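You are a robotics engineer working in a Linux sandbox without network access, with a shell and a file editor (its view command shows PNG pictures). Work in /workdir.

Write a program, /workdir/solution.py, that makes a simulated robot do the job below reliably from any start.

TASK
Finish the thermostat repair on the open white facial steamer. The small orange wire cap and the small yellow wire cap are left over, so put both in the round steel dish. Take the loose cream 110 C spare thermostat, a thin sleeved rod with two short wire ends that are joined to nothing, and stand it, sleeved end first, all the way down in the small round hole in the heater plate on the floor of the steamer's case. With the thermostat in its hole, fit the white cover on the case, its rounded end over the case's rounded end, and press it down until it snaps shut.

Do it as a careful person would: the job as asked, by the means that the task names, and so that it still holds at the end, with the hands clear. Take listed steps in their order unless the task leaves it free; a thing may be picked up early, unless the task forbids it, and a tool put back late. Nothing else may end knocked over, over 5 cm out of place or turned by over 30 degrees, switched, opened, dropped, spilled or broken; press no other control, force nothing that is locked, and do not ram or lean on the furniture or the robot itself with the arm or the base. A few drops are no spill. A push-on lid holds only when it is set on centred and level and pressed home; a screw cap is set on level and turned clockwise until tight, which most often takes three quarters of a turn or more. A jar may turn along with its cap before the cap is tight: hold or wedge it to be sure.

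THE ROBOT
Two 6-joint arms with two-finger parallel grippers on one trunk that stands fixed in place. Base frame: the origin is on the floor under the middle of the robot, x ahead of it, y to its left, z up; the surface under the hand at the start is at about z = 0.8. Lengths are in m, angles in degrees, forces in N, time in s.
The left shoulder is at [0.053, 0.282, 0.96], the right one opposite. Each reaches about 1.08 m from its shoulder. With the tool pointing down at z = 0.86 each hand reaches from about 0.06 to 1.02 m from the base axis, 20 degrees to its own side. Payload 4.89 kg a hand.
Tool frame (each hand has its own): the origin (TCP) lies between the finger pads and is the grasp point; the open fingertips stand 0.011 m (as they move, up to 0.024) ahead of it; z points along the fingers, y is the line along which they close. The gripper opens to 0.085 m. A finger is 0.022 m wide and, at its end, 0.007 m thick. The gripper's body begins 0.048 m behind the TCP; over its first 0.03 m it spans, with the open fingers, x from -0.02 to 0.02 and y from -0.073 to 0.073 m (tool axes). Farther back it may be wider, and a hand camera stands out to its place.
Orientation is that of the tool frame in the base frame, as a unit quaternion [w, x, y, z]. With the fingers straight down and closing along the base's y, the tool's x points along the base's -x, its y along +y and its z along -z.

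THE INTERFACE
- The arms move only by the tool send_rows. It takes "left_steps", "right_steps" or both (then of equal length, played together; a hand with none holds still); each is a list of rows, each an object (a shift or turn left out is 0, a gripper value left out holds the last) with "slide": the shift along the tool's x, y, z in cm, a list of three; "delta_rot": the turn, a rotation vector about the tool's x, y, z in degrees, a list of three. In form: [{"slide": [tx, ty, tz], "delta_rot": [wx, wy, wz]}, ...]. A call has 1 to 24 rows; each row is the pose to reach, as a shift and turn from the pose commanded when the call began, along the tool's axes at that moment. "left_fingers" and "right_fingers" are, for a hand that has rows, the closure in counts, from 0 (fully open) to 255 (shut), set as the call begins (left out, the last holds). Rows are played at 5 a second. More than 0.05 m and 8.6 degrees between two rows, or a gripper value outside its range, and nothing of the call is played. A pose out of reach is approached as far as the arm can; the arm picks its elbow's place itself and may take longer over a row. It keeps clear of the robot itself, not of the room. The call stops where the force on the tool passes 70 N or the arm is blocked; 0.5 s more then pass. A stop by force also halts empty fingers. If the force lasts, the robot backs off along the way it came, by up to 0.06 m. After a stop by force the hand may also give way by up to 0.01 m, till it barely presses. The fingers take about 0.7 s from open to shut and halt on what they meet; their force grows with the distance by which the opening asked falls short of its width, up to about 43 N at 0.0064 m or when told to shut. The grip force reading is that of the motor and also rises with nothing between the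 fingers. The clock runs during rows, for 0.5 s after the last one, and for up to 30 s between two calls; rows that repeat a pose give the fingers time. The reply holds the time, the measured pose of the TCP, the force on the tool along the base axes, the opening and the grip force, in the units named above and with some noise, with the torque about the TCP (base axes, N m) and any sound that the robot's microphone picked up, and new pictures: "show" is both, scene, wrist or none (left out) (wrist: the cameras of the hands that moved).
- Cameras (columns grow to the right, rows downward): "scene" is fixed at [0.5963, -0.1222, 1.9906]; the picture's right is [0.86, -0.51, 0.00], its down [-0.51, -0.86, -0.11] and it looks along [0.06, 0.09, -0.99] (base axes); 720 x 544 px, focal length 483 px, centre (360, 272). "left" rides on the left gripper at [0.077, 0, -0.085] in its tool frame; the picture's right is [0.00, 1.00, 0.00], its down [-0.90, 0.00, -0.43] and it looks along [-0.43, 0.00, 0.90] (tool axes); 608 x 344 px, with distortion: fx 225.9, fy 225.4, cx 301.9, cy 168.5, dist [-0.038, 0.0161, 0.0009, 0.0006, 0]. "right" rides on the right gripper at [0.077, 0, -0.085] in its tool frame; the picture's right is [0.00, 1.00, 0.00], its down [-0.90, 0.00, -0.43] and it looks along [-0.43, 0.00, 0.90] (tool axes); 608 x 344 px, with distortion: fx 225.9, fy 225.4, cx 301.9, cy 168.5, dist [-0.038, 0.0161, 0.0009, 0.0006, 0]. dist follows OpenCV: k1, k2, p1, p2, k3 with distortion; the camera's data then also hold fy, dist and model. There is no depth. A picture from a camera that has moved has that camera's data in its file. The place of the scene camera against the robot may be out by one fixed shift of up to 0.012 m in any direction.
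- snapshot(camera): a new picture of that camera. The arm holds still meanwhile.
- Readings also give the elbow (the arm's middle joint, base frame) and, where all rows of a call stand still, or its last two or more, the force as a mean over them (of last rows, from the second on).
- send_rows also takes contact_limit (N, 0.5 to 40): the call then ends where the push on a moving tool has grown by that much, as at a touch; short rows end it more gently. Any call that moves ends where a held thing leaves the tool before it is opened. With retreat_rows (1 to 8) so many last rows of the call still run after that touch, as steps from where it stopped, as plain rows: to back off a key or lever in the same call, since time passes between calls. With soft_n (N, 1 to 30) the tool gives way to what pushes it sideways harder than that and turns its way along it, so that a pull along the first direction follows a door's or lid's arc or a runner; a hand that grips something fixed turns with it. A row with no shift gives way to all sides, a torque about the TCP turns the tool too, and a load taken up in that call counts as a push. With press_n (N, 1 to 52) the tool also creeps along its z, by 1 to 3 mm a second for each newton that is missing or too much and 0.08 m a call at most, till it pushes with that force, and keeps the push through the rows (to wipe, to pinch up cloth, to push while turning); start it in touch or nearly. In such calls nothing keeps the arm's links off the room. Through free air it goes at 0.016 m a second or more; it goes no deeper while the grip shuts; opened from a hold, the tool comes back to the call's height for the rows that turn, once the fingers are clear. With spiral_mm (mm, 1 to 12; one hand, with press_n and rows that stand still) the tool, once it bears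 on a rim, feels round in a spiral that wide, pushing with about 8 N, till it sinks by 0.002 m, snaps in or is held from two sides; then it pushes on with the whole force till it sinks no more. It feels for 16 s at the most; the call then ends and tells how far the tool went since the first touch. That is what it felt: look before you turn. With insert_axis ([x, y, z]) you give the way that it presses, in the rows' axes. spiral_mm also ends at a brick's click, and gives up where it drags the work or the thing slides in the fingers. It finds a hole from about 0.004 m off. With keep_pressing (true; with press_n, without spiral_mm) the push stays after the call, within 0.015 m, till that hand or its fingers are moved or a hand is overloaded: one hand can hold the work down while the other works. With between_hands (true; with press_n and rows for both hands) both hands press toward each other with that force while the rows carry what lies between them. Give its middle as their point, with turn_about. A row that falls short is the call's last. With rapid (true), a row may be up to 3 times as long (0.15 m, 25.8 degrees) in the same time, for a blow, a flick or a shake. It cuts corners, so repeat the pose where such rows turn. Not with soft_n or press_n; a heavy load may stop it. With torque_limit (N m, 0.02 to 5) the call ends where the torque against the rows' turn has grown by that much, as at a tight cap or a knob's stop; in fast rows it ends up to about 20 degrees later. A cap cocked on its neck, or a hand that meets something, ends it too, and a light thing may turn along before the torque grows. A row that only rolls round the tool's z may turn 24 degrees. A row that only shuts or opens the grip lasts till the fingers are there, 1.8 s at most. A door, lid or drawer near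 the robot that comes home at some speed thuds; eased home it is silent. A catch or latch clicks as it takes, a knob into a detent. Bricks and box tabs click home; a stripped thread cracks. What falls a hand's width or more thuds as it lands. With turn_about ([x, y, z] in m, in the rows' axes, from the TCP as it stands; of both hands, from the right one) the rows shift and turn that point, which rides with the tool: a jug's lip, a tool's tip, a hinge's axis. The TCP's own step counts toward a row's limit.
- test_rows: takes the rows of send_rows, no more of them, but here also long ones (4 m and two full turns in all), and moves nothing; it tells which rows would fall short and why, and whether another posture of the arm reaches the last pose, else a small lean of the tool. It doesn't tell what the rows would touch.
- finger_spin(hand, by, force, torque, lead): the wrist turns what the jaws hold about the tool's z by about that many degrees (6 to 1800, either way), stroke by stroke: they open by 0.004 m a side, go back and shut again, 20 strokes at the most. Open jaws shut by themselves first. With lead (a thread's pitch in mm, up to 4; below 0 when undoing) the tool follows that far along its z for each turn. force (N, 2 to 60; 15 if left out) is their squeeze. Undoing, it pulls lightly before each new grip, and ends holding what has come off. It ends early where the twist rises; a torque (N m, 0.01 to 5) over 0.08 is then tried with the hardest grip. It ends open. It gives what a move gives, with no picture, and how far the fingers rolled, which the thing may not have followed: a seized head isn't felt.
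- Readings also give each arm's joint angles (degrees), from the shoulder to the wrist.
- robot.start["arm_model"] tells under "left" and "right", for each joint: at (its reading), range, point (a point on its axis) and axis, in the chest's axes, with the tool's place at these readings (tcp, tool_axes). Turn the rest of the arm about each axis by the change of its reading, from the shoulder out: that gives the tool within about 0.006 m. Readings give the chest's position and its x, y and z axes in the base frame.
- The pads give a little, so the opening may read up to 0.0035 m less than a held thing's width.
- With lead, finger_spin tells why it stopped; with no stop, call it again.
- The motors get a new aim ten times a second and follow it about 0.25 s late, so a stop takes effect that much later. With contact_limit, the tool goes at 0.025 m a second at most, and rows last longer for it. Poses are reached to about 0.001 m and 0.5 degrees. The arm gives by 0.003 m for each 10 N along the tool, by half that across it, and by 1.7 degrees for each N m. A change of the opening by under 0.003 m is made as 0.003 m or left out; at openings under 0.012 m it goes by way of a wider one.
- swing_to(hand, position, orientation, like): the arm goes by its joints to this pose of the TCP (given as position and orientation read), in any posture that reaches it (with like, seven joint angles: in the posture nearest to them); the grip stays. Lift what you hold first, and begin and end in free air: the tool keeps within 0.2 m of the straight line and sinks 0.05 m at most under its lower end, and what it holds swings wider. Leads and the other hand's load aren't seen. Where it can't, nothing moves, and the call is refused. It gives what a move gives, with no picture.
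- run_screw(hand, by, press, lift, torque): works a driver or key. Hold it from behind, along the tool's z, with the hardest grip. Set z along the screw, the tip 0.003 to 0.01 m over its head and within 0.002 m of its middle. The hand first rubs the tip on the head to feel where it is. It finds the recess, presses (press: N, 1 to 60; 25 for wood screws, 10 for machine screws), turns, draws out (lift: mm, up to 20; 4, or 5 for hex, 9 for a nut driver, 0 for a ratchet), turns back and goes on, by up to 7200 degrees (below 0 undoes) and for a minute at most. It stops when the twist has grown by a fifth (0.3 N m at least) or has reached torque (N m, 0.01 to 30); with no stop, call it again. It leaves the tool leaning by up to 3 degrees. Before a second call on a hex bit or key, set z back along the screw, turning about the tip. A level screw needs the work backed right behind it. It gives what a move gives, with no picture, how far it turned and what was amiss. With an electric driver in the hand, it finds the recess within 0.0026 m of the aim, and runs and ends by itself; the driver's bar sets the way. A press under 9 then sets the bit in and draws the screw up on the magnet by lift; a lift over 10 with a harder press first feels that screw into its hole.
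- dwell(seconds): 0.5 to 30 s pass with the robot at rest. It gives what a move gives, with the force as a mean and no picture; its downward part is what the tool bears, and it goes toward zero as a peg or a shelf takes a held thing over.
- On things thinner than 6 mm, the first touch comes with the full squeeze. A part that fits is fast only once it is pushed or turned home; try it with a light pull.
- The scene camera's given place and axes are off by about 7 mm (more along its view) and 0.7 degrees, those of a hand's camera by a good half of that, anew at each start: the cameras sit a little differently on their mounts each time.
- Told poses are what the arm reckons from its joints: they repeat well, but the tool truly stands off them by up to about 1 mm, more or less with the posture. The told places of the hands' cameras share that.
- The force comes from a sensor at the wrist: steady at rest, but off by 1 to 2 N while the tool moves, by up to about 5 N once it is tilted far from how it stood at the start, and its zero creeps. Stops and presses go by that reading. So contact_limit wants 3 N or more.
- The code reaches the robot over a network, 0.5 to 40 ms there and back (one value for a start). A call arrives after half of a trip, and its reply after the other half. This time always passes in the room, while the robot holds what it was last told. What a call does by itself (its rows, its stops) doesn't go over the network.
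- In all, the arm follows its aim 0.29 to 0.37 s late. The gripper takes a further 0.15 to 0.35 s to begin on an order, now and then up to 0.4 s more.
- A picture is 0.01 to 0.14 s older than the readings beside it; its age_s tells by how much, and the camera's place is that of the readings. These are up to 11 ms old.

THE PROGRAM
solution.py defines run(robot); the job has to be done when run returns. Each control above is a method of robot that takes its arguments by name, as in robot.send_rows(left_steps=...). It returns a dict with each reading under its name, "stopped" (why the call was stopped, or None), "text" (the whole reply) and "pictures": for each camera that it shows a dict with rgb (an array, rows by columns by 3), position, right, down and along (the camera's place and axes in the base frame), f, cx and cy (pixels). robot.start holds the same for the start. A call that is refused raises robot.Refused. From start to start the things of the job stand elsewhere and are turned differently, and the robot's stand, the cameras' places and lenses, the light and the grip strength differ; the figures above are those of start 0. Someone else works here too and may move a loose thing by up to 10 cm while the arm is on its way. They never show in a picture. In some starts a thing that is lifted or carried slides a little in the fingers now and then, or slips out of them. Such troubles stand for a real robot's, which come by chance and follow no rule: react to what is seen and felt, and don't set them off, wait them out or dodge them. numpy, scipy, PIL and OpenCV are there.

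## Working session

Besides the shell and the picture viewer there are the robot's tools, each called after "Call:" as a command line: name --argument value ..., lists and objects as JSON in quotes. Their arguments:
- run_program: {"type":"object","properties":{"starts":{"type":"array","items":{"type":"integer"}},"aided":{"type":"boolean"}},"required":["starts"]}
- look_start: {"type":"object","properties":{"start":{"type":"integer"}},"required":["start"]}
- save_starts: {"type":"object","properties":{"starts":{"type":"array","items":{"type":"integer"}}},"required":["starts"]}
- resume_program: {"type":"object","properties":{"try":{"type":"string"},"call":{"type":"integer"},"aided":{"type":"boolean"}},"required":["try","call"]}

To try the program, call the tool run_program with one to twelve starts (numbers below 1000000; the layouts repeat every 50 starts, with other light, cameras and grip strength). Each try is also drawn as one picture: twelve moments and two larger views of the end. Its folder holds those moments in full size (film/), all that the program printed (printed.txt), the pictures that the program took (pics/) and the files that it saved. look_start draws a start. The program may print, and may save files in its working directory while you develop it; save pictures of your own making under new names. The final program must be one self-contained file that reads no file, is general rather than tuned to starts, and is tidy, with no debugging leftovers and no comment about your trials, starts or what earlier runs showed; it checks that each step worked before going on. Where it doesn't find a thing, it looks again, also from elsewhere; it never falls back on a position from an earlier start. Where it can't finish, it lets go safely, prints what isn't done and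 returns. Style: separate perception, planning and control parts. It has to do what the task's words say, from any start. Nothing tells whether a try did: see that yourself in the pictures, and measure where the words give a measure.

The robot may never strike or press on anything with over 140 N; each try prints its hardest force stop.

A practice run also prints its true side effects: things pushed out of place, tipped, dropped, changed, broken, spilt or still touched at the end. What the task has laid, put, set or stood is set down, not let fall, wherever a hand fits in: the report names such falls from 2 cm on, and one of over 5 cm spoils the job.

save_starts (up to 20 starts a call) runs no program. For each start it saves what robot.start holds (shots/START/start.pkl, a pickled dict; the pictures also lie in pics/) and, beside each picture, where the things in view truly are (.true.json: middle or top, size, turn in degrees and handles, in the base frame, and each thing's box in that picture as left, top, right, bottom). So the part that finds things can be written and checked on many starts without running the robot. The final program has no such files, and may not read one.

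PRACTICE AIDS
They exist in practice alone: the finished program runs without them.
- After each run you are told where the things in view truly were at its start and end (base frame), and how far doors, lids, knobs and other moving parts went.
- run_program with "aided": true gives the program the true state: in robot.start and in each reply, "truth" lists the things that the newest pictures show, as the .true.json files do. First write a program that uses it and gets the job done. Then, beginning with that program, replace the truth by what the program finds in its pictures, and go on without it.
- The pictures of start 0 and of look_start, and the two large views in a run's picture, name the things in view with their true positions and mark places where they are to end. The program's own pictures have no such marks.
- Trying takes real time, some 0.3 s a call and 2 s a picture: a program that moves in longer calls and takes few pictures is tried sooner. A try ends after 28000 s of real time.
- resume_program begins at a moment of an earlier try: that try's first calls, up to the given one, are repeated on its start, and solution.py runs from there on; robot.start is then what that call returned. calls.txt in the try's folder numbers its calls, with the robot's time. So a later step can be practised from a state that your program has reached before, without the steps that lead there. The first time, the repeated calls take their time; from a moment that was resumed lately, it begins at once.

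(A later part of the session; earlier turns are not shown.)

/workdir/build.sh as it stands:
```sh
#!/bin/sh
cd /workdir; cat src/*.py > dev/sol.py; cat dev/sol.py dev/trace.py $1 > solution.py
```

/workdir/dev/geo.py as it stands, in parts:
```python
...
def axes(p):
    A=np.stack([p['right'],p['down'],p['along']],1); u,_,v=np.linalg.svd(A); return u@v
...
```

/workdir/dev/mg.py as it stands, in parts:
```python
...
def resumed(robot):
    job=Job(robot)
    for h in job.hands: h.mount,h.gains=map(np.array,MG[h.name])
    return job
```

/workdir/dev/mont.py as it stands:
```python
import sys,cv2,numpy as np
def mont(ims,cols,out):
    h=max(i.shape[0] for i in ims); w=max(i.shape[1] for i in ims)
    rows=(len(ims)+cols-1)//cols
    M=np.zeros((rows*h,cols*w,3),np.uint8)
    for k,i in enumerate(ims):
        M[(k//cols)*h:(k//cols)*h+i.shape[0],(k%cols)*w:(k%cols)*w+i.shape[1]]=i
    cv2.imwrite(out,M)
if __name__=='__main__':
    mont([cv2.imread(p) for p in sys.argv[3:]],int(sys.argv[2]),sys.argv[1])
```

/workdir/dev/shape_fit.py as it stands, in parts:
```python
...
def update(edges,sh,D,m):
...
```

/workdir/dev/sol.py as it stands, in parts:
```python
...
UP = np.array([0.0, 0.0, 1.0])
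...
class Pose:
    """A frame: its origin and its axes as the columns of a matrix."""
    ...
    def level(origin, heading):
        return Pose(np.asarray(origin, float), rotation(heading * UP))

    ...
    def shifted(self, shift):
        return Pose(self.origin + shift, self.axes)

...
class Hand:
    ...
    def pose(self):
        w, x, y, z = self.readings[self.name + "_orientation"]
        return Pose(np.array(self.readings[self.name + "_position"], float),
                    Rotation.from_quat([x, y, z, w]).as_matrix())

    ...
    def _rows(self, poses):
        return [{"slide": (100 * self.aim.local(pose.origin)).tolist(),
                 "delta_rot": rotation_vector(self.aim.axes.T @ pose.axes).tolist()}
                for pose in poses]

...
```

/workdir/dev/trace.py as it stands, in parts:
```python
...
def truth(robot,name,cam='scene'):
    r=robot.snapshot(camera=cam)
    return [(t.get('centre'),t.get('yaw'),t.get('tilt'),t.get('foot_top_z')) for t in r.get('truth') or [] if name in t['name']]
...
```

```bash
cd /workdir && cat src/5_job.py; cat dev/x.py; cat dev/trace.py; cat dev/mg.py
```

```text
# ---------------------------------------------------------------------------------------
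# The job
# ---------------------------------------------------------------------------------------

TRIES = 5


class Job:
    """The steps of the repair, with what has been seen of the bench so far."""

    def __init__(self, robot):
        readings = dict(robot.start)
        self.hands = [Hand(robot, name, readings) for name in ("left", "right")]
        self.overview = []
        self.room = self.dish = None

    @property
    def case(self):
        return self.room.case

    def hands_for(self, point):
        """The hand on the point's side of the bench, and the other, which it sends out of the way."""
        hand, other = self.hands if point[1] > self.case.origin[1] - 0.03 else self.hands[::-1]
        other.park(self.room)
        return hand, other

    def clear_hands(self):
        """Sets down what the hands hold, and parks them."""
        for hand in sorted(self.hands, key=lambda hand: hand.load is not None):
            if hand.load:
                hand.travel(self.room, [hand.load.rest], above=0.04)
                hand.feel(-0.06 * UP)
                hand.let_go()
            hand.park(self.room)

    # -- Looking ------------------------------------------------------------------------

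    def look_over_bench(self, hand):
        views = hand.look_from(overview_poses(hand.arm))
        hand.park(self.room)
        return views

    def survey(self):
        """Finds the steamer, and calibrates the hand cameras on views of it."""
        self.clear_hands()
        seen = [self.look_over_bench(hand) for hand in self.hands]
        rough, score = search_outline(seen[0] + seen[1], RIM, RIM_Z, BENCH_AREA, ALL_HEADINGS)
        note("rough", rough, score)
        self.overview = []
        for hand, views in zip(self.hands, seen):
            views += hand.look_from(ring_poses(hand.arm, rough.origin))
            hand.park(self.room)
            self.overview += hand.calibrate(views)
        case = find_case(self.overview, around(rough.origin, 0.05))
        if case is None:
            raise Trouble("the open steamer was not found")
        self.room = Room(case)

    def find(self, name, finder):
        """Finds a thing in the last views of the whole bench, or else in new ones."""
        found = finder(self.overview, BENCH_AREA) if self.overview else None
        if found is None:
            self.clear_hands()
            self.overview = [view for hand in self.hands for view in self.look_over_bench(hand)]
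            found = finder(self.overview, BENCH_AREA)
        if found is None:
            raise Trouble(f"the {name} was not found")
        note("found", name, found)
        return found

    def look_at(self, hand, place, distance, heading=None):
        hand.travel(self.room, viewpoints(hand.arm, place, distance, heading),
                    opening=None if hand.load else FULL_OPENING)
        return hand.look()

    def look_closely(self, hand, name, finder, place, distance, heading=None):
        """Looks where a thing was last seen, following it if it has moved; gives pose and view."""
        heading = hand.arm.plane(place) if heading is None else heading
        for farther, turn in ((0.0, 0), (0.07, 50), (0.07, -50)):
            view = self.look_at(hand, place, distance + farther, heading + turn)
            found = finder([view], around(place, 0.15))
            if found is not None and (farther or np.linalg.norm(found.origin - place) > 0.05):
                place = found.origin
                view = self.look_at(hand, place, distance, heading + turn)
                found = finder([view], around(place, 0.05))
            note("close", name, found)
            if found is not None:
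                return found, view
        self.overview = []
        raise Trouble(f"the {name} is no longer where it was seen")

    def measure_case(self, hand, turn):
        case, view = self.look_closely(hand, "steamer", find_case, self.case.origin, 0.22,
                                       self.case.heading + turn)
        self.room = Room(case)
        return view

    def touch_bench(self, hand, reach, lift):
        """Lowers the fingertips until they touch the bench or the mat, and lifts them just off it."""
        touched = hand.feel(-reach * UP)
        note("bench", hand.pose)
        if not touched or hand.pose.world(HAND)[:, 2].min() > BENCH_Z + 0.011:
            raise Trouble("the fingers did not come down on the bench")
        hand.move(hand.aim.at_height(hand.pose.origin[2] + lift))

    # -- The wire caps ------------------------------------------------------------------

    def measure_dish(self, hand):
        """Gives the number of caps in the dish."""
        try:
            self.dish, view = self.look_closely(hand, "dish", find_dish, self.dish.origin, 0.20)
        except Trouble:
            self.dish = None
            raise
        return count_caps_in_dish(view, self.dish)

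    def pick_cap(self):
        def finder(views, area):
            return find_loose_cap(views, area, self.case, self.dish)

        rough = self.find("wire cap", finder)
        hand, _ = self.hands_for(rough.origin)
        cap, _ = self.look_closely(hand, "wire cap", finder, rough.origin, 0.19)
        hand.travel(self.room, cap_grasps(hand.arm, cap), above=0.03, opening=0.026)
        self.touch_bench(hand, 0.045, lift=0.001)
        hand.take(Load("wire cap", HAND[:1], (0.006, 0.016), hand.aim), squeeze=0.004)
        note("gripped", hand.pose, hand.opening)
        return hand

    def put_cap_in_dish(self, hand):
        for _ in range(TRIES):
            side = -1 if self.measure_dish(hand) else 1
            hand.travel(self.room, dish_places(hand.arm, self.dish, side), above=0.04)
            touched = hand.feel(-0.05 * UP)
            note("down", hand.pose, hand.opening)
            if touched and find_dish([hand.look()], around(self.dish.origin, 0.01)):
                hand.let_go()
                return
        raise Trouble("the wire cap did not come down in the dish")

    def stow_caps(self):
        self.dish = self.dish or self.find("dish", find_dish)
        hand, _ = self.hands_for(self.dish.origin)
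        for _ in range(2 - self.measure_dish(hand)):
            hand = self.pick_cap()
            self.put_cap_in_dish(hand)
        if self.measure_dish(hand) < 2:
            raise Trouble("there are not two wire caps to be seen in the dish")

    # -- The thermostat -----------------------------------------------------------------

    def pick_thermostat(self):
        """Lifts it by its sleeve; gives the hand that holds it, and the other."""
        def finder(views, area):
            return find_thermostat(views, area, self.case)

        rough = self.find("thermostat", finder)
        hand, other = self.hands_for(rough.origin)
        rough, view = self.look_closely(hand, "thermostat", finder, rough.origin, 0.17)
        sleeve = measure_thermostat(view, rough)
        if sleeve is None:
            self.overview = []
            raise Trouble("what was taken for the thermostat does not look like it")
        note("sleeve", sleeve)
        hand.travel(self.room, [sleeve @ BY_SLEEVE.inverse()], above=0.03, opening=0.028)
        self.touch_bench(hand, 0.045, lift=0.001)
        hand.take(Load("thermostat", BY_SLEEVE.world([TIP, -2 * TIP]), (0.004, 0.009), hand.aim))
        note("gripped", hand.pose, hand.opening)
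        return hand, other

    def hand_over(self, giver, taker):
        """Passes the thermostat on, so that it sticks out along the fingers, held by its wires."""
        give, take = handover_poses(giver.arm, self.dish)
        short = take.shifted(-0.06 * take.axes[:, 2])
        rest = lay_down_pose(taker.arm, giver.load.rest.world(BY_SLEEVE.origin))
        giver.travel(self.room, [give])
        taker.travel(self.room, [short], opening=0.026)
        taker.move(take, step=0.02)
        try:
            taker.take(Load("thermostat", BY_WIRES.world([TIP]), (0.0005, 0.004), rest))
        except Trouble:
            taker.move(short, step=0.02)
            raise
        note("wires", taker.pose, taker.opening)
        giver.grip(0.028)
        giver.nudge(-0.04 * give.axes[:, 2])

    def measure_held_thermostat(self, watcher, holder):
        """Its frame in the tool frame of the hand that holds it."""
        expected = holder.pose @ BY_WIRES
        watcher.move(viewpoint(expected.origin, 0.18, watcher.aim.axes), opening=FULL_OPENING)
        rod, score = fit_sleeve(watcher.look(), expected, 0.012, range(-20, 21))
        note("rod", holder.pose.inverse() @ rod, score, rotation_vector(expected.axes.T @ rod.axes).round(1))
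        if score < 0.5:
            raise Trouble("the thermostat is not to be seen in the hand")
        return holder.pose.inverse() @ rod

    def insert_thermostat(self, hand, rod):
        """Feels for the hole, and lets go only where the rod has gone down to its bottom."""
        mouth = insertion_pose(self.case, rod)
        hand.travel(self.room, [mouth], above=0.14)
        hand.move(mouth.shifted(0.05 * UP), step=0.02)
        for offset in search_offsets():
            hand.move(mouth.shifted(offset).at_height(hand.aim.origin[2]))
            touched = hand.feel((mouth.origin[2] - HOLE_DEPTH - 0.012 - hand.aim.origin[2]) * UP)
            note("depth", hand.pose, mouth.origin[2] - hand.pose.origin[2], offset)
            if touched and mouth.origin[2] - hand.pose.origin[2] > HOLE_DEPTH / 2:
                hand.feel(-0.01 * UP, force=4.0)
                note("bottom", mouth.origin[2] - hand.pose.origin[2])
                hand.let_go()
                break
            hand.nudge(0.004 * UP)
        hand.move(hand.aim.at_height(mouth.origin[2] + 0.14), step=0.015)
        if hand.load:
            raise Trouble("the thermostat did not find the hole")

    def hole_looks_empty(self, hand):
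        view = self.measure_case(hand, -140)
        note("plain", hole_plainness([view], self.case))
        return hole_plainness([view], self.case) > 0.5

    def fit_thermostat(self):
        giver, taker = self.pick_thermostat()
        self.hand_over(giver, taker)
        rod = self.measure_held_thermostat(giver, taker)
        giver.park(self.room)
        self.measure_case(taker, -79)
        self.insert_thermostat(taker, rod)
        if self.hole_looks_empty(taker):
            raise Trouble("the hole still looks empty")

    # -- The cover ----------------------------------------------------------------------

    def take_catch(self, hand, cover):
        """From beside the catch, moves in until the pads are at the cover's wall, and shuts."""
        hand.move(hand.aim.shifted(-0.008 * cover.axes[:, 0]), step=0.003)
        points = AT_CATCH.local(COVER.points - COVER_FEET * UP)
        hand.take(Load("cover", points, (0.008, 0.012), hand.aim))
        note("gripped", hand.pose, hand.opening)

    def release_catch(self, hand):
        hand.grip(0.025)
        hand.nudge(0.04 * UP)

    def bring_cover(self, hand, rough):
        """Carries it high, as its free end may hang down, and sets it on the case."""
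        cover, _ = self.look_closely(hand, "cover", find_cover, rough.origin, 0.27, rough.heading + 180)
        hand.travel(self.room, [beside_catch(cover)], above=0.04, opening=0.018)
        self.touch_bench(hand, 0.05, lift=0.0)
        self.take_catch(hand, cover)
        place = hand.travel(self.room, [self.case @ SEAT @ ERR @ AT_CATCH], above=0.09)
        note("carried", truth(hand.robot, "cover"))
        hand.move(place.shifted(0.018 * UP), step=0.015)
        hand.settle(place.shifted(0.018 * UP))
        for force in (3.0, 6.0):
            if hand.pose.origin[2] > place.origin[2] + 0.010:
                hand.feel((place.origin[2] - hand.aim.origin[2]) * UP, force)
        note("laid", hand.pose, (hand.pose.origin - place.origin).round(4), wrap(hand.pose.heading - place.heading))
        self.release_catch(hand)

    def slide_cover_home(self, hand, cover):
        """Takes the cover by its catch where it lies askew on the rim, and slides it into its seat."""
        z = RIM_Z + FINGERTIPS + 0.001
        hand.travel(self.room, [beside_catch(cover).at_height(z)], above=0.04, opening=0.018)
        if hand.feel(-0.04 * UP):
            hand.move(hand.aim.at_height(hand.pose.origin[2] + 0.001))
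        self.take_catch(hand, cover)
        hand.load = None
        home = (self.case @ AT_CATCH).at_height(hand.aim.origin[2] + 0.001)
        hand.move(home, step=0.003)
        hand.settle(home)
        self.release_catch(hand)

    def press_cover(self, hand):
        """Presses on it with growing force, if it lies low enough, until it snaps."""
        top = hand.travel(self.room, [pressing_pose(self.case)], above=0.03, opening=0.0)
        hand.heard_snap = False
        hand.feel(-0.036 * UP)
        note("top", hand.pose.origin[2] - top.origin[2])
        if abs(hand.pose.origin[2] - top.origin[2]) < 0.005:
            for force in (20, 32, 42, 52):
                if not hand.heard_snap:
                    hand.press(force)
        hand.move(top.shifted(0.04 * UP), step=0.015)
        return hand.heard_snap

    def look_at_cover_on_case(self, hand):
        view = self.look_at(hand, self.case.origin, 0.21, self.case.heading - 90)
        cover = find_cover_on_case(view, self.case)
        note("seat", cover and self.case.inverse() @ cover, cover and cover_misfit(self.case, cover))
        return cover

    def fit_cover(self):
        rough = self.find("cover", find_cover)
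        hand, _ = self.hands_for(rough.origin)
        self.measure_case(hand, -90)
        self.bring_cover(hand, rough)
        for _ in range(TRIES):
            cover = self.look_at_cover_on_case(hand)
            if cover is None:
                raise Trouble("the cover does not lie on the case")
            if cover_misfit(self.case, cover) < 0.0025 and self.press_cover(hand):
                return
            self.slide_cover_home(hand, cover)
        raise Trouble("the cover did not snap shut")

    # -- The whole ----------------------------------------------------------------------

    def attempt(self, step):
        """Tries a step several times, with empty hands each time; tells whether it worked."""
        for _ in range(TRIES):
            try:
                self.clear_hands()
                step()
                return True
            except Trouble as trouble:
                print(f"Trouble: {trouble}.")
        return False


def run(robot):
    job = Job(robot)
    steps = [("find the open steamer", job.survey),
             ("put both wire caps in the dish", job.stow_caps),
             ("stand the spare thermostat in the hole", job.fit_thermostat),
             ("fit the cover and snap it shut", job.fit_cover)]
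    while steps and job.attempt(steps[0][1]):
        print(f"Done: {steps.pop(0)[0]}.")
    if not job.attempt(job.clear_hands):
        print("Not done: clear the hands.")
    for task, _ in steps:
        print(f"Not done: {task}.")


_note=note
def note(tag,*a):
    if 'off' not in tag: _note(tag,*a)
def tcover(robot):
    t=truth(robot,'cover') or truth(robot,'cover','right') or truth(robot,'cover','left')
    return t[0] if t else None
def tpose(robot):
    t=tcover(robot); return Pose.level([*t[0][:2],0.809],t[1]+180)@Pose.level([0.0049,0,0],0)
def both(robot,L,R,pl,pr,**k):
    r=robot.send_rows(left_steps=L._rows(pl),right_steps=R._rows(pr),**k)
    L.readings.update(r); L.aim=pl[-1]; R.aim=pr[-1]
    return r
def run(robot):
    job=resumed(robot); L,R=job.hands
    job.room=Room(Pose.level([0.6458,0.0934,0.945],90.12)); room=job.room
    cover=tpose(robot)
    R.move(beside_catch(cover).shifted(0.02*UP),opening=0.018)
    job.touch_bench(R,0.04,0.0005)
    job.take_catch(R,cover)
    stage=Pose.level([0.6458+0.165,0.0934-0.265,0.809],92)
    g=(stage@AT_CATCH).at_height(R.aim.origin[2]+0.002)
    R.move(g,step=0.012); note('dragged',stage,tpose(robot),R.opening)
    job.release_catch(R)
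    cover=tpose(robot)
    lean=30
    rear=Pose.placing([0.011,0,0.021],[-0.1085,0,0.003],downward(180,-lean))
    nose=Pose.placing([0.011,0,0.022],[0.105,0,0.003],downward(0,-lean))
    note('local',rear,nose,rear.axes[:,2],nose.axes[:,2])
    R.move(R.aim.at_height(0.90))
    gr=cover@rear.shifted([-0.012,0,0]); gl=cover@nose.shifted([0.014,0,0])
    R.move(gr.at_height(0.90),opening=0.05); R.move(gr.shifted(0.015*UP)); R.feel(-0.03*UP); note('R',R.pose,gr,R.readings['right_joint angles'],R.readings['right_ft_force'])
    R.move(R.aim.at_height(R.pose.origin[2]+0.001))
    L.move(gl.at_height(1.03).shifted([0,0.1,0]),opening=0.04); L.move(gl.at_height(0.9)); L.move(gl.shifted(0.015*UP)); L.feel(-0.03*UP); note('L',L.pose,gl,L.readings['left_joint angles'],L.readings['left_ft_force'])
    L.move(L.aim.at_height(L.pose.origin[2]+0.001))
    robot.snapshot(camera='left'); robot.snapshot(camera='right')
import pickle as _pk, time as _tm
np.set_printoptions(precision=4, suppress=True, linewidth=200)
_R={}
def note(tag,*a):
    out=[]
    for x in a:
        if isinstance(x,Pose): out.append(f"{x.origin.round(4).tolist()} h{x.heading:.2f}")
        elif isinstance(x,(float,np.floating)): out.append(f"{x:.4f}")
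        else: out.append(str(x))
    print(f"[{_R.get('rd',{}).get('clock',0):.0f} p{_R.get('n',0)-1}]",tag,*out,flush=True)
_look=Hand.look; _init=Hand.__init__; _play0=Hand._play
def _init2(s,robot,name,rd): _init(s,robot,name,rd); _R['rd']=rd
def _look2(s):
    v=_look(s); n=_R.get('n',0); _R['n']=n+1
    _pk.dump(dict(rgb=v.rgb,free=v.free,camera=(v.camera.origin,v.camera.axes),lens=v.lens,dist=v.distortion,hand=s.name,tool=(s.pose.origin,s.pose.axes),width=s.opening,mount=s.mount,gains=s.gains,truth=s.readings.get('truth')),open(f'p{n}.pkl','wb'))
    return v
def _play2(s,*a,**k):
    a0=s.aim
    try: return _play0(s,*a,**k)
    finally:
        r=s.readings
        if (r.get('stopped') and not (k.get('contact_limit') and 'as much as was asked' in r['stopped'])) or r.get('heard'): note('   !',s.name,r.get('stopped'),r.get('heard'),s.pose,s.opening)
        e=s.pose.origin-a[0][-1].origin
        if r.get('stopped'):
            d=unit(a[0][-1].origin-a0.origin+1e-9); e=e-d*(e@d)
        if np.linalg.norm(e)>0.0015 and not k.get('press_n'): note('   off',s.name,(e*1e3).round(1),s.pose,r[s.name+'_joint angles'],r[s.name+'_ft_force'],len(a[0]),a[1:],k)
        r.pop('heard',None)
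Hand.look=_look2; Hand.__init__=_init2; Hand._play=_play2
def _can2(s,waypoints):
    poses = s.arm.path([s.aim, *waypoints], step=0.25, turn=45)
    try: reply = s.robot.test_rows(**{s.name + "_steps": s._rows(poses)})
    except s.robot.Refused as e: note('refused',e); return False
    bad=[k for k in reply if 'fall short' in k]
    if bad and _R.get('why'): note('short',s.name,len(poses),waypoints[-1],reply[bad[0]])
    return not bad
def truth(robot,name,cam='scene'):
    r=robot.snapshot(camera=cam)
    return [(t.get('centre'),t.get('yaw'),t.get('tilt'),t.get('foot_top_z')) for t in r.get('truth') or [] if name in t['name']]
ERR=Pose.level([0,0,0],0)

MG={'left': ([-0.001414, -0.003597, 0.003576, 0.321232, 0.205534, -0.128797], [0.9651, 1.0026, 1.0347]), 'right': ([-0.001135, 0.002666, 0.007526, -0.20258, 0.636582, -0.323939], [0.9389, 1.0108, 1.0567])}
def resumed(robot):
    job=Job(robot)
    for h in job.hands: h.mount,h.gains=map(np.array,MG[h.name])
    return job
```

```bash
cd /workdir && cat src/2b_outline.py src/2c_small.py src/2d_things.py
```

```text
# ---------------------------------------------------------------------------------------
# Perception: large things, by their outlines
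# ---------------------------------------------------------------------------------------

BENCH_AREA = (0.15, 1.10, -0.75, 0.75)      # least and greatest x, least and greatest y


def around(point, radius):
    return point[0] - radius, point[0] + radius, point[1] - radius, point[1] + radius


def level_grid(area, z, cell):
    """Points of a level plane, with x growing along the columns and y along the rows."""
    x, y = np.meshgrid(np.arange(area[0], area[1], cell), np.arange(area[2], area[3], cell))
    return np.stack([x, y, np.full_like(x, z)], axis=-1)


def edge_maps(views, grid, bins):
    """For each of so many directions, how well the views agree on an edge across it."""
    total = np.zeros((bins, *grid.shape[:2]), np.float32)
    count = np.zeros(grid.shape[:2], np.float32)
    for view in views:
        colours, seen = view.sample(grid)
        seen = cv2.erode(np.uint8(seen), np.ones((5, 5))).astype(np.float32)
        image = cv2.GaussianBlur(np.log(colours + 20), None, 0.7)
        dx, dy = (cv2.Sobel(image, -1, *order, scale=1 / 8) for order in ((1, 0), (0, 1)))
        xx, yy, xy = (product.mean(axis=2) for product in (dx * dx, dy * dy, dx * dy))
        for k in range(bins):
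            angle = 2 * np.pi * k / bins
            total[k] += seen * ((xx - yy) * np.cos(angle) + 2 * xy * np.sin(angle)) / (xx + yy + 0.003)
        count += seen
    return total / (count + 0.3 * np.sqrt(len(views)))


def search_outline(views, shape, z, area, headings, cell=0.004, bins=16):
    """The level pose at height z in which the outline best matches edges, and its score."""
    margin = int(np.abs(shape.points).max() * 1.4 / cell)
    grid = level_grid(np.add(area, np.array([-1, 1, -1, 1]) * margin * cell), z, cell)
    maps = [cv2.blur(m, (2, 2)) for m in edge_maps(views, grid, bins)]
    rows, columns = (size - 2 * margin for size in grid.shape[:2])
    best = None, -1.0
    for heading in headings:
        frame = Pose.level(np.zeros(3), heading)
        offsets = np.rint(frame.world(shape.points[::2]) / cell + 0.5).astype(int) + margin
        kinds = np.rint(bearing(frame.world(shape.normals[::2]).T) * bins / 180).astype(int) % bins
        score = sum(maps[k][y:y + rows, x:x + columns] for (x, y, _), k in zip(offsets, kinds))
        row, column = np.unravel_index(np.argmax(score), score.shape)
        if score[row, column] / len(kinds) > best[1]:
            best = (Pose.level(grid[row + margin, column + margin], heading),
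                    score[row, column] / len(kinds))
    return best


def find_edges(view, points, normals, reach):
    """Where a pale body ends, within reach of each point along its normal, and which were found."""
    step = 0.00025
    offsets = np.arange(-reach - 0.002, reach + 0.002, step)
    tangents = np.cross(UP, normals)
    lines = points[:, None] + offsets[:, None] * normals[:, None]
    samples = [view.sample(lines + side * tangents[:, None]) for side in (-0.0012, 0, 0.0012)]
    colours = np.mean([colour for colour, _ in samples], axis=0)
    seen = np.all([mask for _, mask in samples], axis=(0, 2))
    slope = np.gradient(cv2.GaussianBlur(colours, (9, 1), 1.6), axis=1) * 0.001 / step
    tint = np.stack([slope[..., 0] - slope[..., 1], slope[..., 2] - slope[..., 1]], axis=-1)
    strength = np.hypot(np.maximum(-slope.mean(axis=2), 0), np.linalg.norm(tint, axis=2))
    peak = np.argmax(strength * np.exp(-0.5 * (offsets / (1.2 * reach)) ** 2), axis=1)
    weights = np.maximum(strength - 0.6 * strength[np.arange(len(peak)), peak, None], 0)
    weights *= np.abs(offsets - offsets[peak, None]) < 0.0016
    found = weights @ offsets / (weights.sum(axis=1) + 1e-9)
    strong = strength[np.arange(len(peak)), peak] > 8
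    return points + found[:, None] * normals, seen, seen & strong & (np.abs(found) < reach)


LEVEL = (0.02, 0.02, 1e-5, 1e-3, 1e-3, 10.0)    # how far a fit may shift and turn a pose


def fit_outline(views, shape, guess, freedom=LEVEL, reaches=(0.008, 0.003, 0.002)):
    """Refines a pose on the silhouette; also gives the share of the outline that agrees."""
    spread = np.append(freedom, 0.0005)

    def posed(change):
        return guess @ Pose(change[:3], rotation(change[3:6]))

    change = np.zeros(7)
    for reach in reaches:
        pose, sightings, in_sight = posed(change), [], 0
        for view in views:
            points = shape.silhouette(pose.local(view.camera.origin))
            normals = shape.normals @ pose.axes.T
            edges, seen, found = find_edges(view, pose.world(points), normals, reach)
            planes = unit(np.cross(np.cross(UP, normals), edges - view.camera.origin))
            planes *= np.sign(np.sum(planes * normals, axis=1))[:, None]
            sightings.append(np.hstack([points, planes, edges])[found])
            in_sight += seen.sum()
        points, planes, edges = np.hsplit(np.vstack(sightings), 3)
        if len(points) < 20:
            return guess, 0.0

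        def misses(trial):
            return np.sum((posed(trial).world(points) - edges) * planes, axis=1) + trial[6]

        change = robust_fit(misses, change, spread, 0.15 * reach)
    return posed(change), np.sum(np.abs(misses(change)) < 0.001) / in_sight


# ---------------------------------------------------------------------------------------
# Perception: small things, by their colours
# ---------------------------------------------------------------------------------------

@dataclass(frozen=True, eq=False)
class Sighting:
    """A rod seen from `eye`, with its direction and how well it fits what is looked for."""
    centre: np.ndarray
    along: np.ndarray
    eye: np.ndarray
    score: float


def colour_mask(view, rod, grid):
    """Which points of a grid have about the rod's colour, the colours, and which are in sight."""
    colours, seen = view.sample(grid)
    hue, saturation, brightness = cv2.split(cv2.cvtColor(colours / 255, cv2.COLOR_RGB2HSV))
    warm = ((hue > 12) & (hue < 100)) | (saturation < 0.08)
    mask = (seen & warm & (brightness > rod.brightness)
            & (saturation >= rod.saturation[0]) & (saturation <= rod.saturation[1]))
    return cv2.morphologyEx(np.uint8(mask), cv2.MORPH_CLOSE, np.ones((3, 3))), colours, seen


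def sight_rods(view, rod, grid):
    """The blobs on a level grid that have the rod's colour and size."""
    mask, colours, seen = colour_mask(view, rod, grid)
    border = cv2.erode(np.uint8(seen), np.ones((5, 5)), borderValue=0) == 0
    count, labels, stats, _ = cv2.connectedComponentsWithStats(mask)
    cell = np.linalg.norm(grid[0, 1] - grid[0, 0])
    sizes = stats[:, cv2.CC_STAT_AREA] * cell ** 2 / (rod.length * rod.width)
    for label in np.flatnonzero((sizes > 0.4) & (sizes < 2.6)):
        blob = labels == label
        centre = grid[blob].mean(axis=0)
        variances, axes = np.linalg.eigh(np.cov(grid[blob].T))
        (width, length), (across, along) = np.sqrt(12 * np.abs(variances[1:])), axes.T[1:]
        sight = unit(centre - view.camera.origin)
        colour = np.median(colours[blob], axis=0)[None, None] / 255
        tone, tint, brightness = cv2.cvtColor(colour, cv2.COLOR_RGB2HSV).ravel()
        if border[blob].any() or sight[2] > -0.55 or tint < 0.05 or not rod.hue[0] < tone <= rod.hue[1]:
            continue
        widened = rod.width * np.hypot(1, sight @ across / sight[2])
        misfit = np.hypot(np.log(length / rod.length) / 0.2, np.log(width / widened + 1e-9) / 0.3)
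        if misfit < 2:
            yield Sighting(centre, along, view.camera.origin,
                           np.exp(-0.25 * misfit ** 2) * brightness ** 2)


def meeting_point(sightings):
    """Where the lines of sight meet; where they are nearly parallel, it keeps its height."""
    matrix = 0.03 * np.outer(UP, UP)
    vector = matrix @ sightings[0].centre
    for sighting in sightings:
        sight = unit(sighting.centre - sighting.eye)
        matrix = matrix + np.eye(3) - np.outer(sight, sight)
        vector = vector + sighting.eye - sight * (sight @ sighting.eye)
    return np.linalg.solve(matrix, vector)


def find_rod(views, rod, area, allowed, z=BENCH_Z + 0.007):
    """The level pose of the best rod in the area, with x along it, or None.

    Only sightings that are `allowed` count, and marks that lie flat on the bench do not.
    """
    grid = level_grid(area, z, np.clip((area[1] - area[0]) / 500, 0.0005, 0.0014))
    sightings = [s for view in views for s in sight_rods(view, rod, grid) if allowed(s)]
    best, best_score = None, 0.0
    for first in sightings:
        group = [s for s in sightings if np.linalg.norm(s.centre - first.centre) < 0.012]
        centre = meeting_point(group)
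        score = sum(s.score for s in group)
        if centre[2] > BENCH_Z + 0.0015 and score > best_score:
            along = sum(s.score * s.along * np.sign(s.along @ first.along) for s in group)
            best, best_score = Pose.level(centre, bearing(along)), score
    return best


def frame_grid(frame, half_length, half_width, cell):
    """Points of a frame's xy-plane, with its origin in the middle."""
    x, y = (cell * np.arange(-round(half / cell), round(half / cell) + 1)
            for half in (half_length, half_width))
    return frame.world(np.stack(np.broadcast_arrays(x, y[:, None], 0.0), axis=-1))


def fit_sleeve(view, guess, reach, turns):
    """The thermostat in the xy-plane of a guessed frame, and how plain it is.

    The frame has its origin in the middle of the sleeve, and x toward the wires.
    """
    cell, half = 0.0004, THERMOSTAT.length / 2
    x, y, _ = frame_grid(Pose.level(np.zeros(3), 0), half + 0.006, 0.0068, cell).T
    sleeve = (np.abs(x) < half) & (np.abs(y) < THERMOSTAT.width / 2)
    metal = ((x < -half) & (np.abs(y) < 0.0029)) * 0.6 + ((x > half) & (np.abs(y) < 0.0024)) * 0.2
    template = np.float32([sleeve + metal, sleeve]).T.copy()
    rows, columns = template.shape[0] // 2, template.shape[1] // 2
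    best = guess, -1.0
    for turn in turns:
        frame = guess @ Pose.level(np.zeros(3), turn)
        grid = frame_grid(frame, reach + columns * cell, reach + rows * cell, cell)
        colours, _ = view.sample(grid)
        cream = np.clip(colours[..., :2].min(axis=2) - colours[..., 2], 0, 25)
        match = cv2.matchTemplate(cv2.merge([colours[..., 1] / 6, cream]), template,
                                  cv2.TM_CCOEFF_NORMED)
        _, score, _, (column, row) = cv2.minMaxLoc(match)
        if score > best[1]:
            best = Pose(grid[row + rows, column + columns], frame.axes), score
    return best


def toward_wires(view, sleeve):
    """The level sleeve's frame, turned so that x points to the end with the wires."""
    def wire_marks(frame):
        beyond = frame.shifted(frame.axes[:, 0] * (THERMOSTAT.length / 2 + 0.0145))
        colours, _ = view.sample(frame_grid(beyond, 0.005, 0.008, 0.0004))
        across = colours.mean(axis=1)
        middle = np.abs(np.linspace(-0.008, 0.008, len(across))) < 0.0035
        return np.abs(across[middle] - np.median(across[~middle], axis=0)).mean()

    return max((sleeve, Pose.level(sleeve.origin, sleeve.heading + 180)), key=wire_marks)


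def hole_plainness(views, case):
    """How plainly the best of the views shows an empty dark hole at its place in the case."""
    cell, radius = 0.00025, HOLE_RADIUS + 0.003
    disc = frame_grid(Pose.level(np.zeros(3), 0), radius, radius, cell)
    template = np.float32(np.linalg.norm(disc, axis=2) > HOLE_RADIUS)
    grid = frame_grid(Pose(case.world(HOLE), case.axes), radius + 0.002, radius + 0.002, cell)
    images = [np.log(colours.mean(axis=2) + 10)
              for colours, seen in (view.sample(grid) for view in views) if seen.all()]
    return max((cv2.matchTemplate(image, template, cv2.TM_CCOEFF_NORMED).max() for image in images),
               default=0.0)


def behind_steamer(case, sighting):
    """Whether the line of sight runs into the open case or through it."""
    eye, point = case.local(sighting.eye), case.local(sighting.centre)
    at_rim = point + (eye - point) * point[2] / (point[2] - eye[2])
    return bool(np.all(np.sum((at_rim - RIM.points) * RIM.normals, axis=1) < 0.004))


# ---------------------------------------------------------------------------------------
# Perception: the things of the job.  Each finder gives a pose, or None.
# ---------------------------------------------------------------------------------------

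ALL_HEADINGS = range(0, 360, 4)


def find_outline(views, shape, z, area, headings):
    """Searches for a level outline and refines it."""
    guess, _ = search_outline(views, shape, z + shape.wall[-1, 1] / 3, area, headings)
    pose, share = fit_outline(views, shape, guess.at_height(z), reaches=(0.012, 0.006, 0.003, 0.002))
    return pose if share > 0.5 else None


def find_case(views, area):
    return find_outline(views, RIM, RIM_Z, area, ALL_HEADINGS)


def find_cover(views, area):
    return find_outline(views, COVER, BENCH_Z + COVER_FEET, area, ALL_HEADINGS)


def find_cover_on_case(view, case):
    """The cover, if it lies on the case at all: the open case is dark inside."""
    colours, _ = view.sample(frame_grid(case, 0.05, 0.03, 0.002))
    note("dark", np.mean(colours.max(axis=2) < 90))
    if np.mean(colours.max(axis=2) < 90) > 0.15:
        return None
    return find_outline([view], COVER, RIM_Z + 0.003, around(case.origin, 0.05),
                        case.heading + np.arange(-30, 31, 3))


def find_dish(views, area):
    return find_outline(views, DISH, DISH_RIM_Z, area, [0])


def count_caps_in_dish(view, dish):
    """Goes by the area of their colours, as they may lie against each other."""
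    cell = 0.0005
    grid = level_grid(around(dish.origin, DISH_RADIUS), DISH_FLOOR_Z + CAP.width / 2, cell)
    mask, _, _ = colour_mask(view, CAP, grid)
    inside = np.linalg.norm((grid - dish.origin)[..., :2], axis=2) < 0.8 * DISH_RADIUS
    note("area", mask[inside].sum() * cell ** 2 / (CAP.length * CAP.width))
    return int(mask[inside].sum() * cell ** 2 / (CAP.length * CAP.width) + 0.55)


def is_in_dish(point, dish):
    return np.linalg.norm((point - dish.origin)[:2]) < DISH_RADIUS


def find_loose_cap(views, area, case, dish):
    """A wire cap that is neither in the steamer nor in the dish."""
    return find_rod(views, CAP, area,
                    lambda s: not behind_steamer(case, s) and not is_in_dish(s.centre, dish))


def find_thermostat(views, area, case):
    return find_rod(views, THERMOSTAT, area, lambda s: not behind_steamer(case, s))


def measure_thermostat(view, rough):
    """The frame of the thermostat that lies on the bench, from a close view."""
    lying = toward_wires(view, rough.at_height(BENCH_Z + THERMOSTAT.width / 2))
    sleeve, score = fit_sleeve(view, lying, 0.006, range(-6, 7))
    return sleeve if score > 0.6 else None
```

```bash
cd /workdir && ls runs/032_start4 runs/032_start4/* | head -60; tail -30 runs/032_start4/calls.txt | cut -c1-200; cat runs/032_start4/printed.txt; cat dev/show.py; cat dev/data.py
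```

```text
runs/032_start4/calls.txt
runs/032_start4/film.png
runs/032_start4/printed.txt
runs/032_start4/solution.py

runs/032_start4:
calls.txt
film
film.png
pics
printed.txt
solution.py

runs/032_start4/film:
00_272s.png
01_272s.png
02_273s.png
03_273s.png
04_284s.png
05_284s.png
06_286s.png
07_286s.png
08_302s.png
09_302s.png
10_303s.png
11_303s.png

runs/032_start4/pics:
245_scene.json
245_scene.png
252_scene.json
252_scene.png
255_scene.json
255_scene.png
267_left.json
267_left.png
268_right.json
268_right.png
205 266.4 s send_rows
206 267.4 s send_rows
207 269.0 s send_rows
208 270.0 s send_rows
209 271.4 s send_rows
210 272.4 s send_rows
211 273.4 s send_rows
212 273.4 s snapshot
213 274.5 s send_rows
214 276.5 s send_rows
215 277.5 s send_rows
216 278.9 s send_rows
217 280.1 s send_rows
218 283.7 s send_rows
219 283.7 s snapshot
220 284.9 s send_rows
221 286.3 s send_rows
222 286.3 s snapshot
223 287.4 s send_rows
224 289.6 s send_rows
225 290.8 s send_rows
226 292.5 s send_rows
227 293.5 s send_rows
228 297.7 s send_rows
229 299.5 s send_rows
230 300.7 s send_rows
231 302.4 s send_rows
232 303.5 s send_rows
233 303.5 s snapshot
234 303.5 s snapshot
[276 p-1] bench [0.8341, -0.2006, 0.8248] h98.28
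[280 p-1] gripped [0.8359, -0.2087, 0.8249] h97.87 0.0100
[284 p-1] dragged [0.8108, -0.1716, 0.809] h92.00 [0.8108, -0.1691, 0.809] h92.00 0.0100
[286 p-1] local [-0.1285, 0.0, 0.0157] h-0.00 [0.1255, 0.0, 0.0166] h180.00 [ 0.5   -0.    -0.866] [-0.5   -0.    -0.866]
[292 p-1] R [0.8164, -0.3098, 0.8241] h92.04 [0.8157, -0.3095, 0.8247] h92.00 [-11.0, 47.5, 0.0, 73.2, 113.0, 60.7, 74.9] [-0.2, 0.4, 1.4]
[302 p-1] L [0.8053, -0.0293, 0.8246] h-87.77 [0.806, -0.0297, 0.8256] h-88.00 [14.4, 56.0, 0.0, 61.2, 126.4, 61.4, 108.9] [-0.9, 0.4, 2.1]
import sys,pickle,cv2,numpy as np
sys.path.insert(0,'/workdir/dev')
from mont import mont
# show.py out cols scale dir names... ; name may have :x0,y0,x1,y1 crop
out,cols,sc,d=sys.argv[1],int(sys.argv[2]),float(sys.argv[3]),sys.argv[4]
import os
g=float(os.environ.get('G',1))
ims=[]
for n in sys.argv[5:]:
    crop=None
    if ':' in n: n,c=n.split(':'); crop=list(map(int,c.split(',')))
    if os.path.exists(f'{d}/{n}.pkl'): im=pickle.load(open(f'{d}/{n}.pkl','rb'))['rgb'][...,::-1]
    else: im=cv2.imread(f'{d}/{n}' + ('' if n.endswith('.png') else '.png'))
    if crop: im=im[crop[1]:crop[3],crop[0]:crop[2]]
    im=cv2.resize(im,None,fx=sc,fy=sc,interpolation=cv2.INTER_CUBIC)
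    if g!=1: im=(255*(im/255.)**g).astype(np.uint8)
    cv2.putText(im,n,(4,14),0,0.5,(0,255,0),1); ims.append(im)
mont(ims,cols,'/workdir/view/'+out+'.png')
import pickle,glob,os,json,sys
sys.path.insert(0,'/workdir/dev')
from sol import *
from mont import mont
np.set_printoptions(linewidth=200,suppress=True,precision=4)
OFF={'013_start0':(0,0),'013_start27':(0,0),'013_start48':(0.05,-0.05),'013_start4':(0,0.1)}
def raw(run,pat):
    out={}
    for f in sorted(glob.glob(f'/workdir/runs/{run}/{pat}.pkl')):
        p=pickle.load(open(f,'rb')); out[os.path.basename(f)[:-4]]=View.from_picture(p,p['width'])
    return out
def mounts(run):
    f=f'/workdir/runs/{run}/mounts.npy'
    if not os.path.exists(f): np.save(f,[calibrate_mount(list(raw(run,c+'[orh]?').values())) for c in 'lr'])
    return dict(zip('lr',np.load(f)))
def views(run,pat):
    M=mounts(run); G={c:calibrate_colours(list(raw(run,c+'[or]?').values())) for c in 'lr'}
    return {n:v.corrected(M[n[0]],G[n[0]]) for n,v in raw(run,pat).items()}
def plane(frame,x0,x1,y0,y1,res,z=0):
    X,Y=np.meshgrid(np.arange(x0,x1,res),np.arange(y1,y0,-res)); return frame.world(np.stack([X,Y,X*0+z],-1))
def bgr(c,g=0.8): return np.uint8(255*(np.clip(c,0,255)/255)**g)[...,::-1].copy()
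def label(im,t): cv2.putText(im,t,(4,14),0,0.5,(0,255,0),1); return im
class Plot:
    def __init__(s,x0,x1,y0,y1,dx,dy,t='',w=600,h=400):
        s.a=(x0,x1,y0,y1,w,h); s.im=np.full((h,w,3),255,np.uint8)
        for x in np.arange(np.ceil(x0/dx)*dx,x1,dx): u,_=s.px(x,0); cv2.line(s.im,(u,0),(u,h),(220,)*3); cv2.putText(s.im,f'{x:.3g}' if abs(x)>1e-9 else '0',(u+2,h-4),0,0.35,(0,0,0))
        for y in np.arange(np.ceil(y0/dy)*dy,y1,dy): _,v=s.px(0,y); cv2.line(s.im,(0,v),(w,v),(220,)*3); cv2.putText(s.im,f'{y:.3g}' if abs(y)>1e-9 else '0',(2,v-2),0,0.35,(0,0,0))
        cv2.putText(s.im,t,(40,14),0,0.5,(0,120,0))
    def px(s,x,y): x0,x1,y0,y1,w,h=s.a; return int((x-x0)/(x1-x0)*w),int((y1-y)/(y1-y0)*h)
    def pts(s,X,Y,c=(200,0,0),r=0):
        for x,y in zip(X,Y):
            if np.isfinite(x+y): cv2.circle(s.im,s.px(x,y),r,c,-1)
        return s
def pv(run,n):
    p=pickle.load(open(f'/workdir/runs/{run}/p{n}.pkl','rb')); return View(p['rgb'],p['free'],Pose(*p['camera']),p['lens'],p['dist'])
def pd(run,n): return pickle.load(open(f'/workdir/runs/{run}/p{n}.pkl','rb'))
def draw(v,items,sc=2,g=0.8,crop=None):
    im=cv2.resize(bgr(v.rgb.astype(float),g),None,fx=sc,fy=sc,interpolation=cv2.INTER_CUBIC)
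    for pts,c in items:
        for u in v.project(pts): cv2.circle(im,(int((u[0]+.5)*sc),int((u[1]+.5)*sc)),1,c,-1)
    return im if crop is None else im[int(crop[1]*sc):int(crop[3]*sc),int(crop[0]*sc):int(crop[2]*sc)]
def sil(v,shape,pose): return pose.world(shape.silhouette(pose.local(v.camera.origin)))
```

View /workdir/start0/pics/000_scene.png

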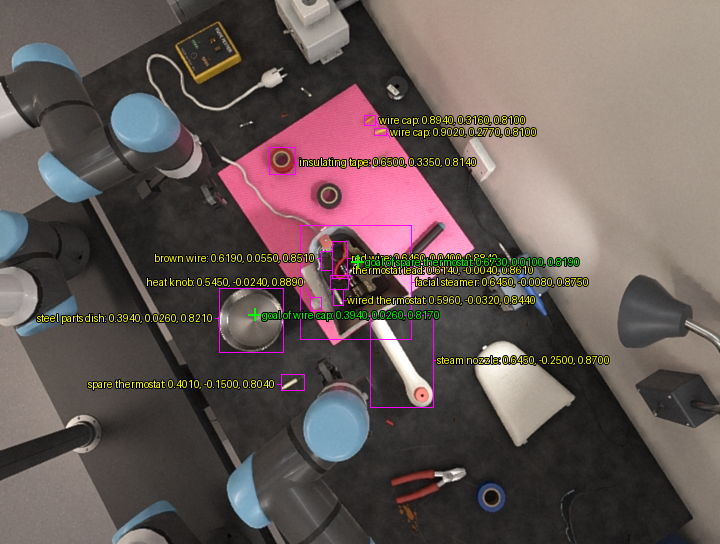

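```bash
cd /workdir && G=0.8 python3 dev/show.py a 2 1 runs/032_start4 film/11_303s pics/267_left pics/268_right
```

```text
(no output)
```

View /workdir/view/a.png

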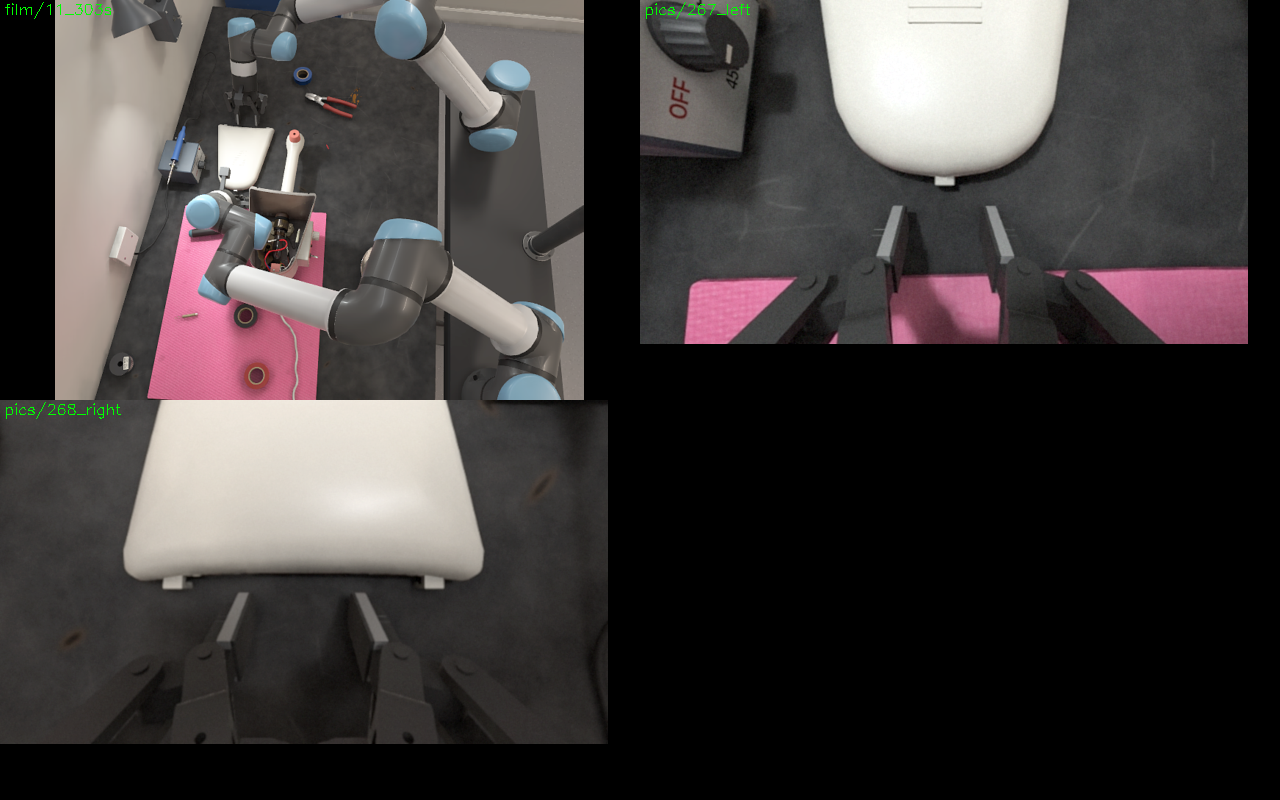

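```bash
cd /workdir && cat > dev/x.py <<'EOF'

_note=note
def note(tag,*a):
    if 'off' not in tag: _note(tag,*a)
def tcover(robot):
    t=truth(robot,'cover') or truth(robot,'cover','right') or truth(robot,'cover','left')
    return t[0] if t else None
def tpose(robot):
    t=tcover(robot); return Pose.level([*t[0][:2],0.809],t[1]+180)@Pose.level([0.0049,0,0],0)
def both(robot,L,R,pl,pr,**k):
    r=robot.send_rows(left_steps=L._rows(pl),right_steps=R._rows(pr),**k)
    L.readings.update(r); L.aim=pl[-1]; R.aim=pr[-1]
    return r
def state(tag,robot,L,R):
    r=L.readings
    note(tag,L.pose,R.pose,np.linalg.norm(L.pose.origin-R.pose.origin),r['left_ft_force'],r['right_ft_force'],L.opening,R.opening,tcover(robot),r.get('stopped'))
def run(robot):
    job=resumed(robot); L,R=job.hands
    cover=tpose(robot); x=cover.axes[:,0]
    state('start',robot,L,R)
    for k in range(3):
        both(robot,L,R,[L.aim.shifted(-0.004*x)]*2,[R.aim.shifted(0.0035*x)]*2); state('in',robot,L,R)
    r=both(robot,L,R,[L.aim]*6,[R.aim]*6,between_hands=True,press_n=14); print(r['text']); state('press',robot,L,R)
    for z in (0.01,0.03,0.03):
        r=both(robot,L,R,[L.aim.shifted(z*t*UP) for t in (0.25,0.5,0.75,1,1)],[R.aim.shifted(z*t*UP) for t in (0.25,0.5,0.75,1,1)],between_hands=True,press_n=14); state('lift',robot,L,R)
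    print(r['text'])
    robot.snapshot(camera='left'); robot.snapshot(camera='right')
    r=robot.dwell(seconds=3); L.readings.update(r); state('dwell',robot,L,R)
    for z in (-0.03,-0.03,-0.01):
        r=both(robot,L,R,[L.aim.shifted(z*t*UP) for t in (0.25,0.5,0.75,1,1)],[R.aim.shifted(z*t*UP) for t in (0.25,0.5,0.75,1,1)],between_hands=True,press_n=14); state('lower',robot,L,R)
EOF
./build.sh "dev/mg.py dev/x.py"
```

```text
(no output)
```

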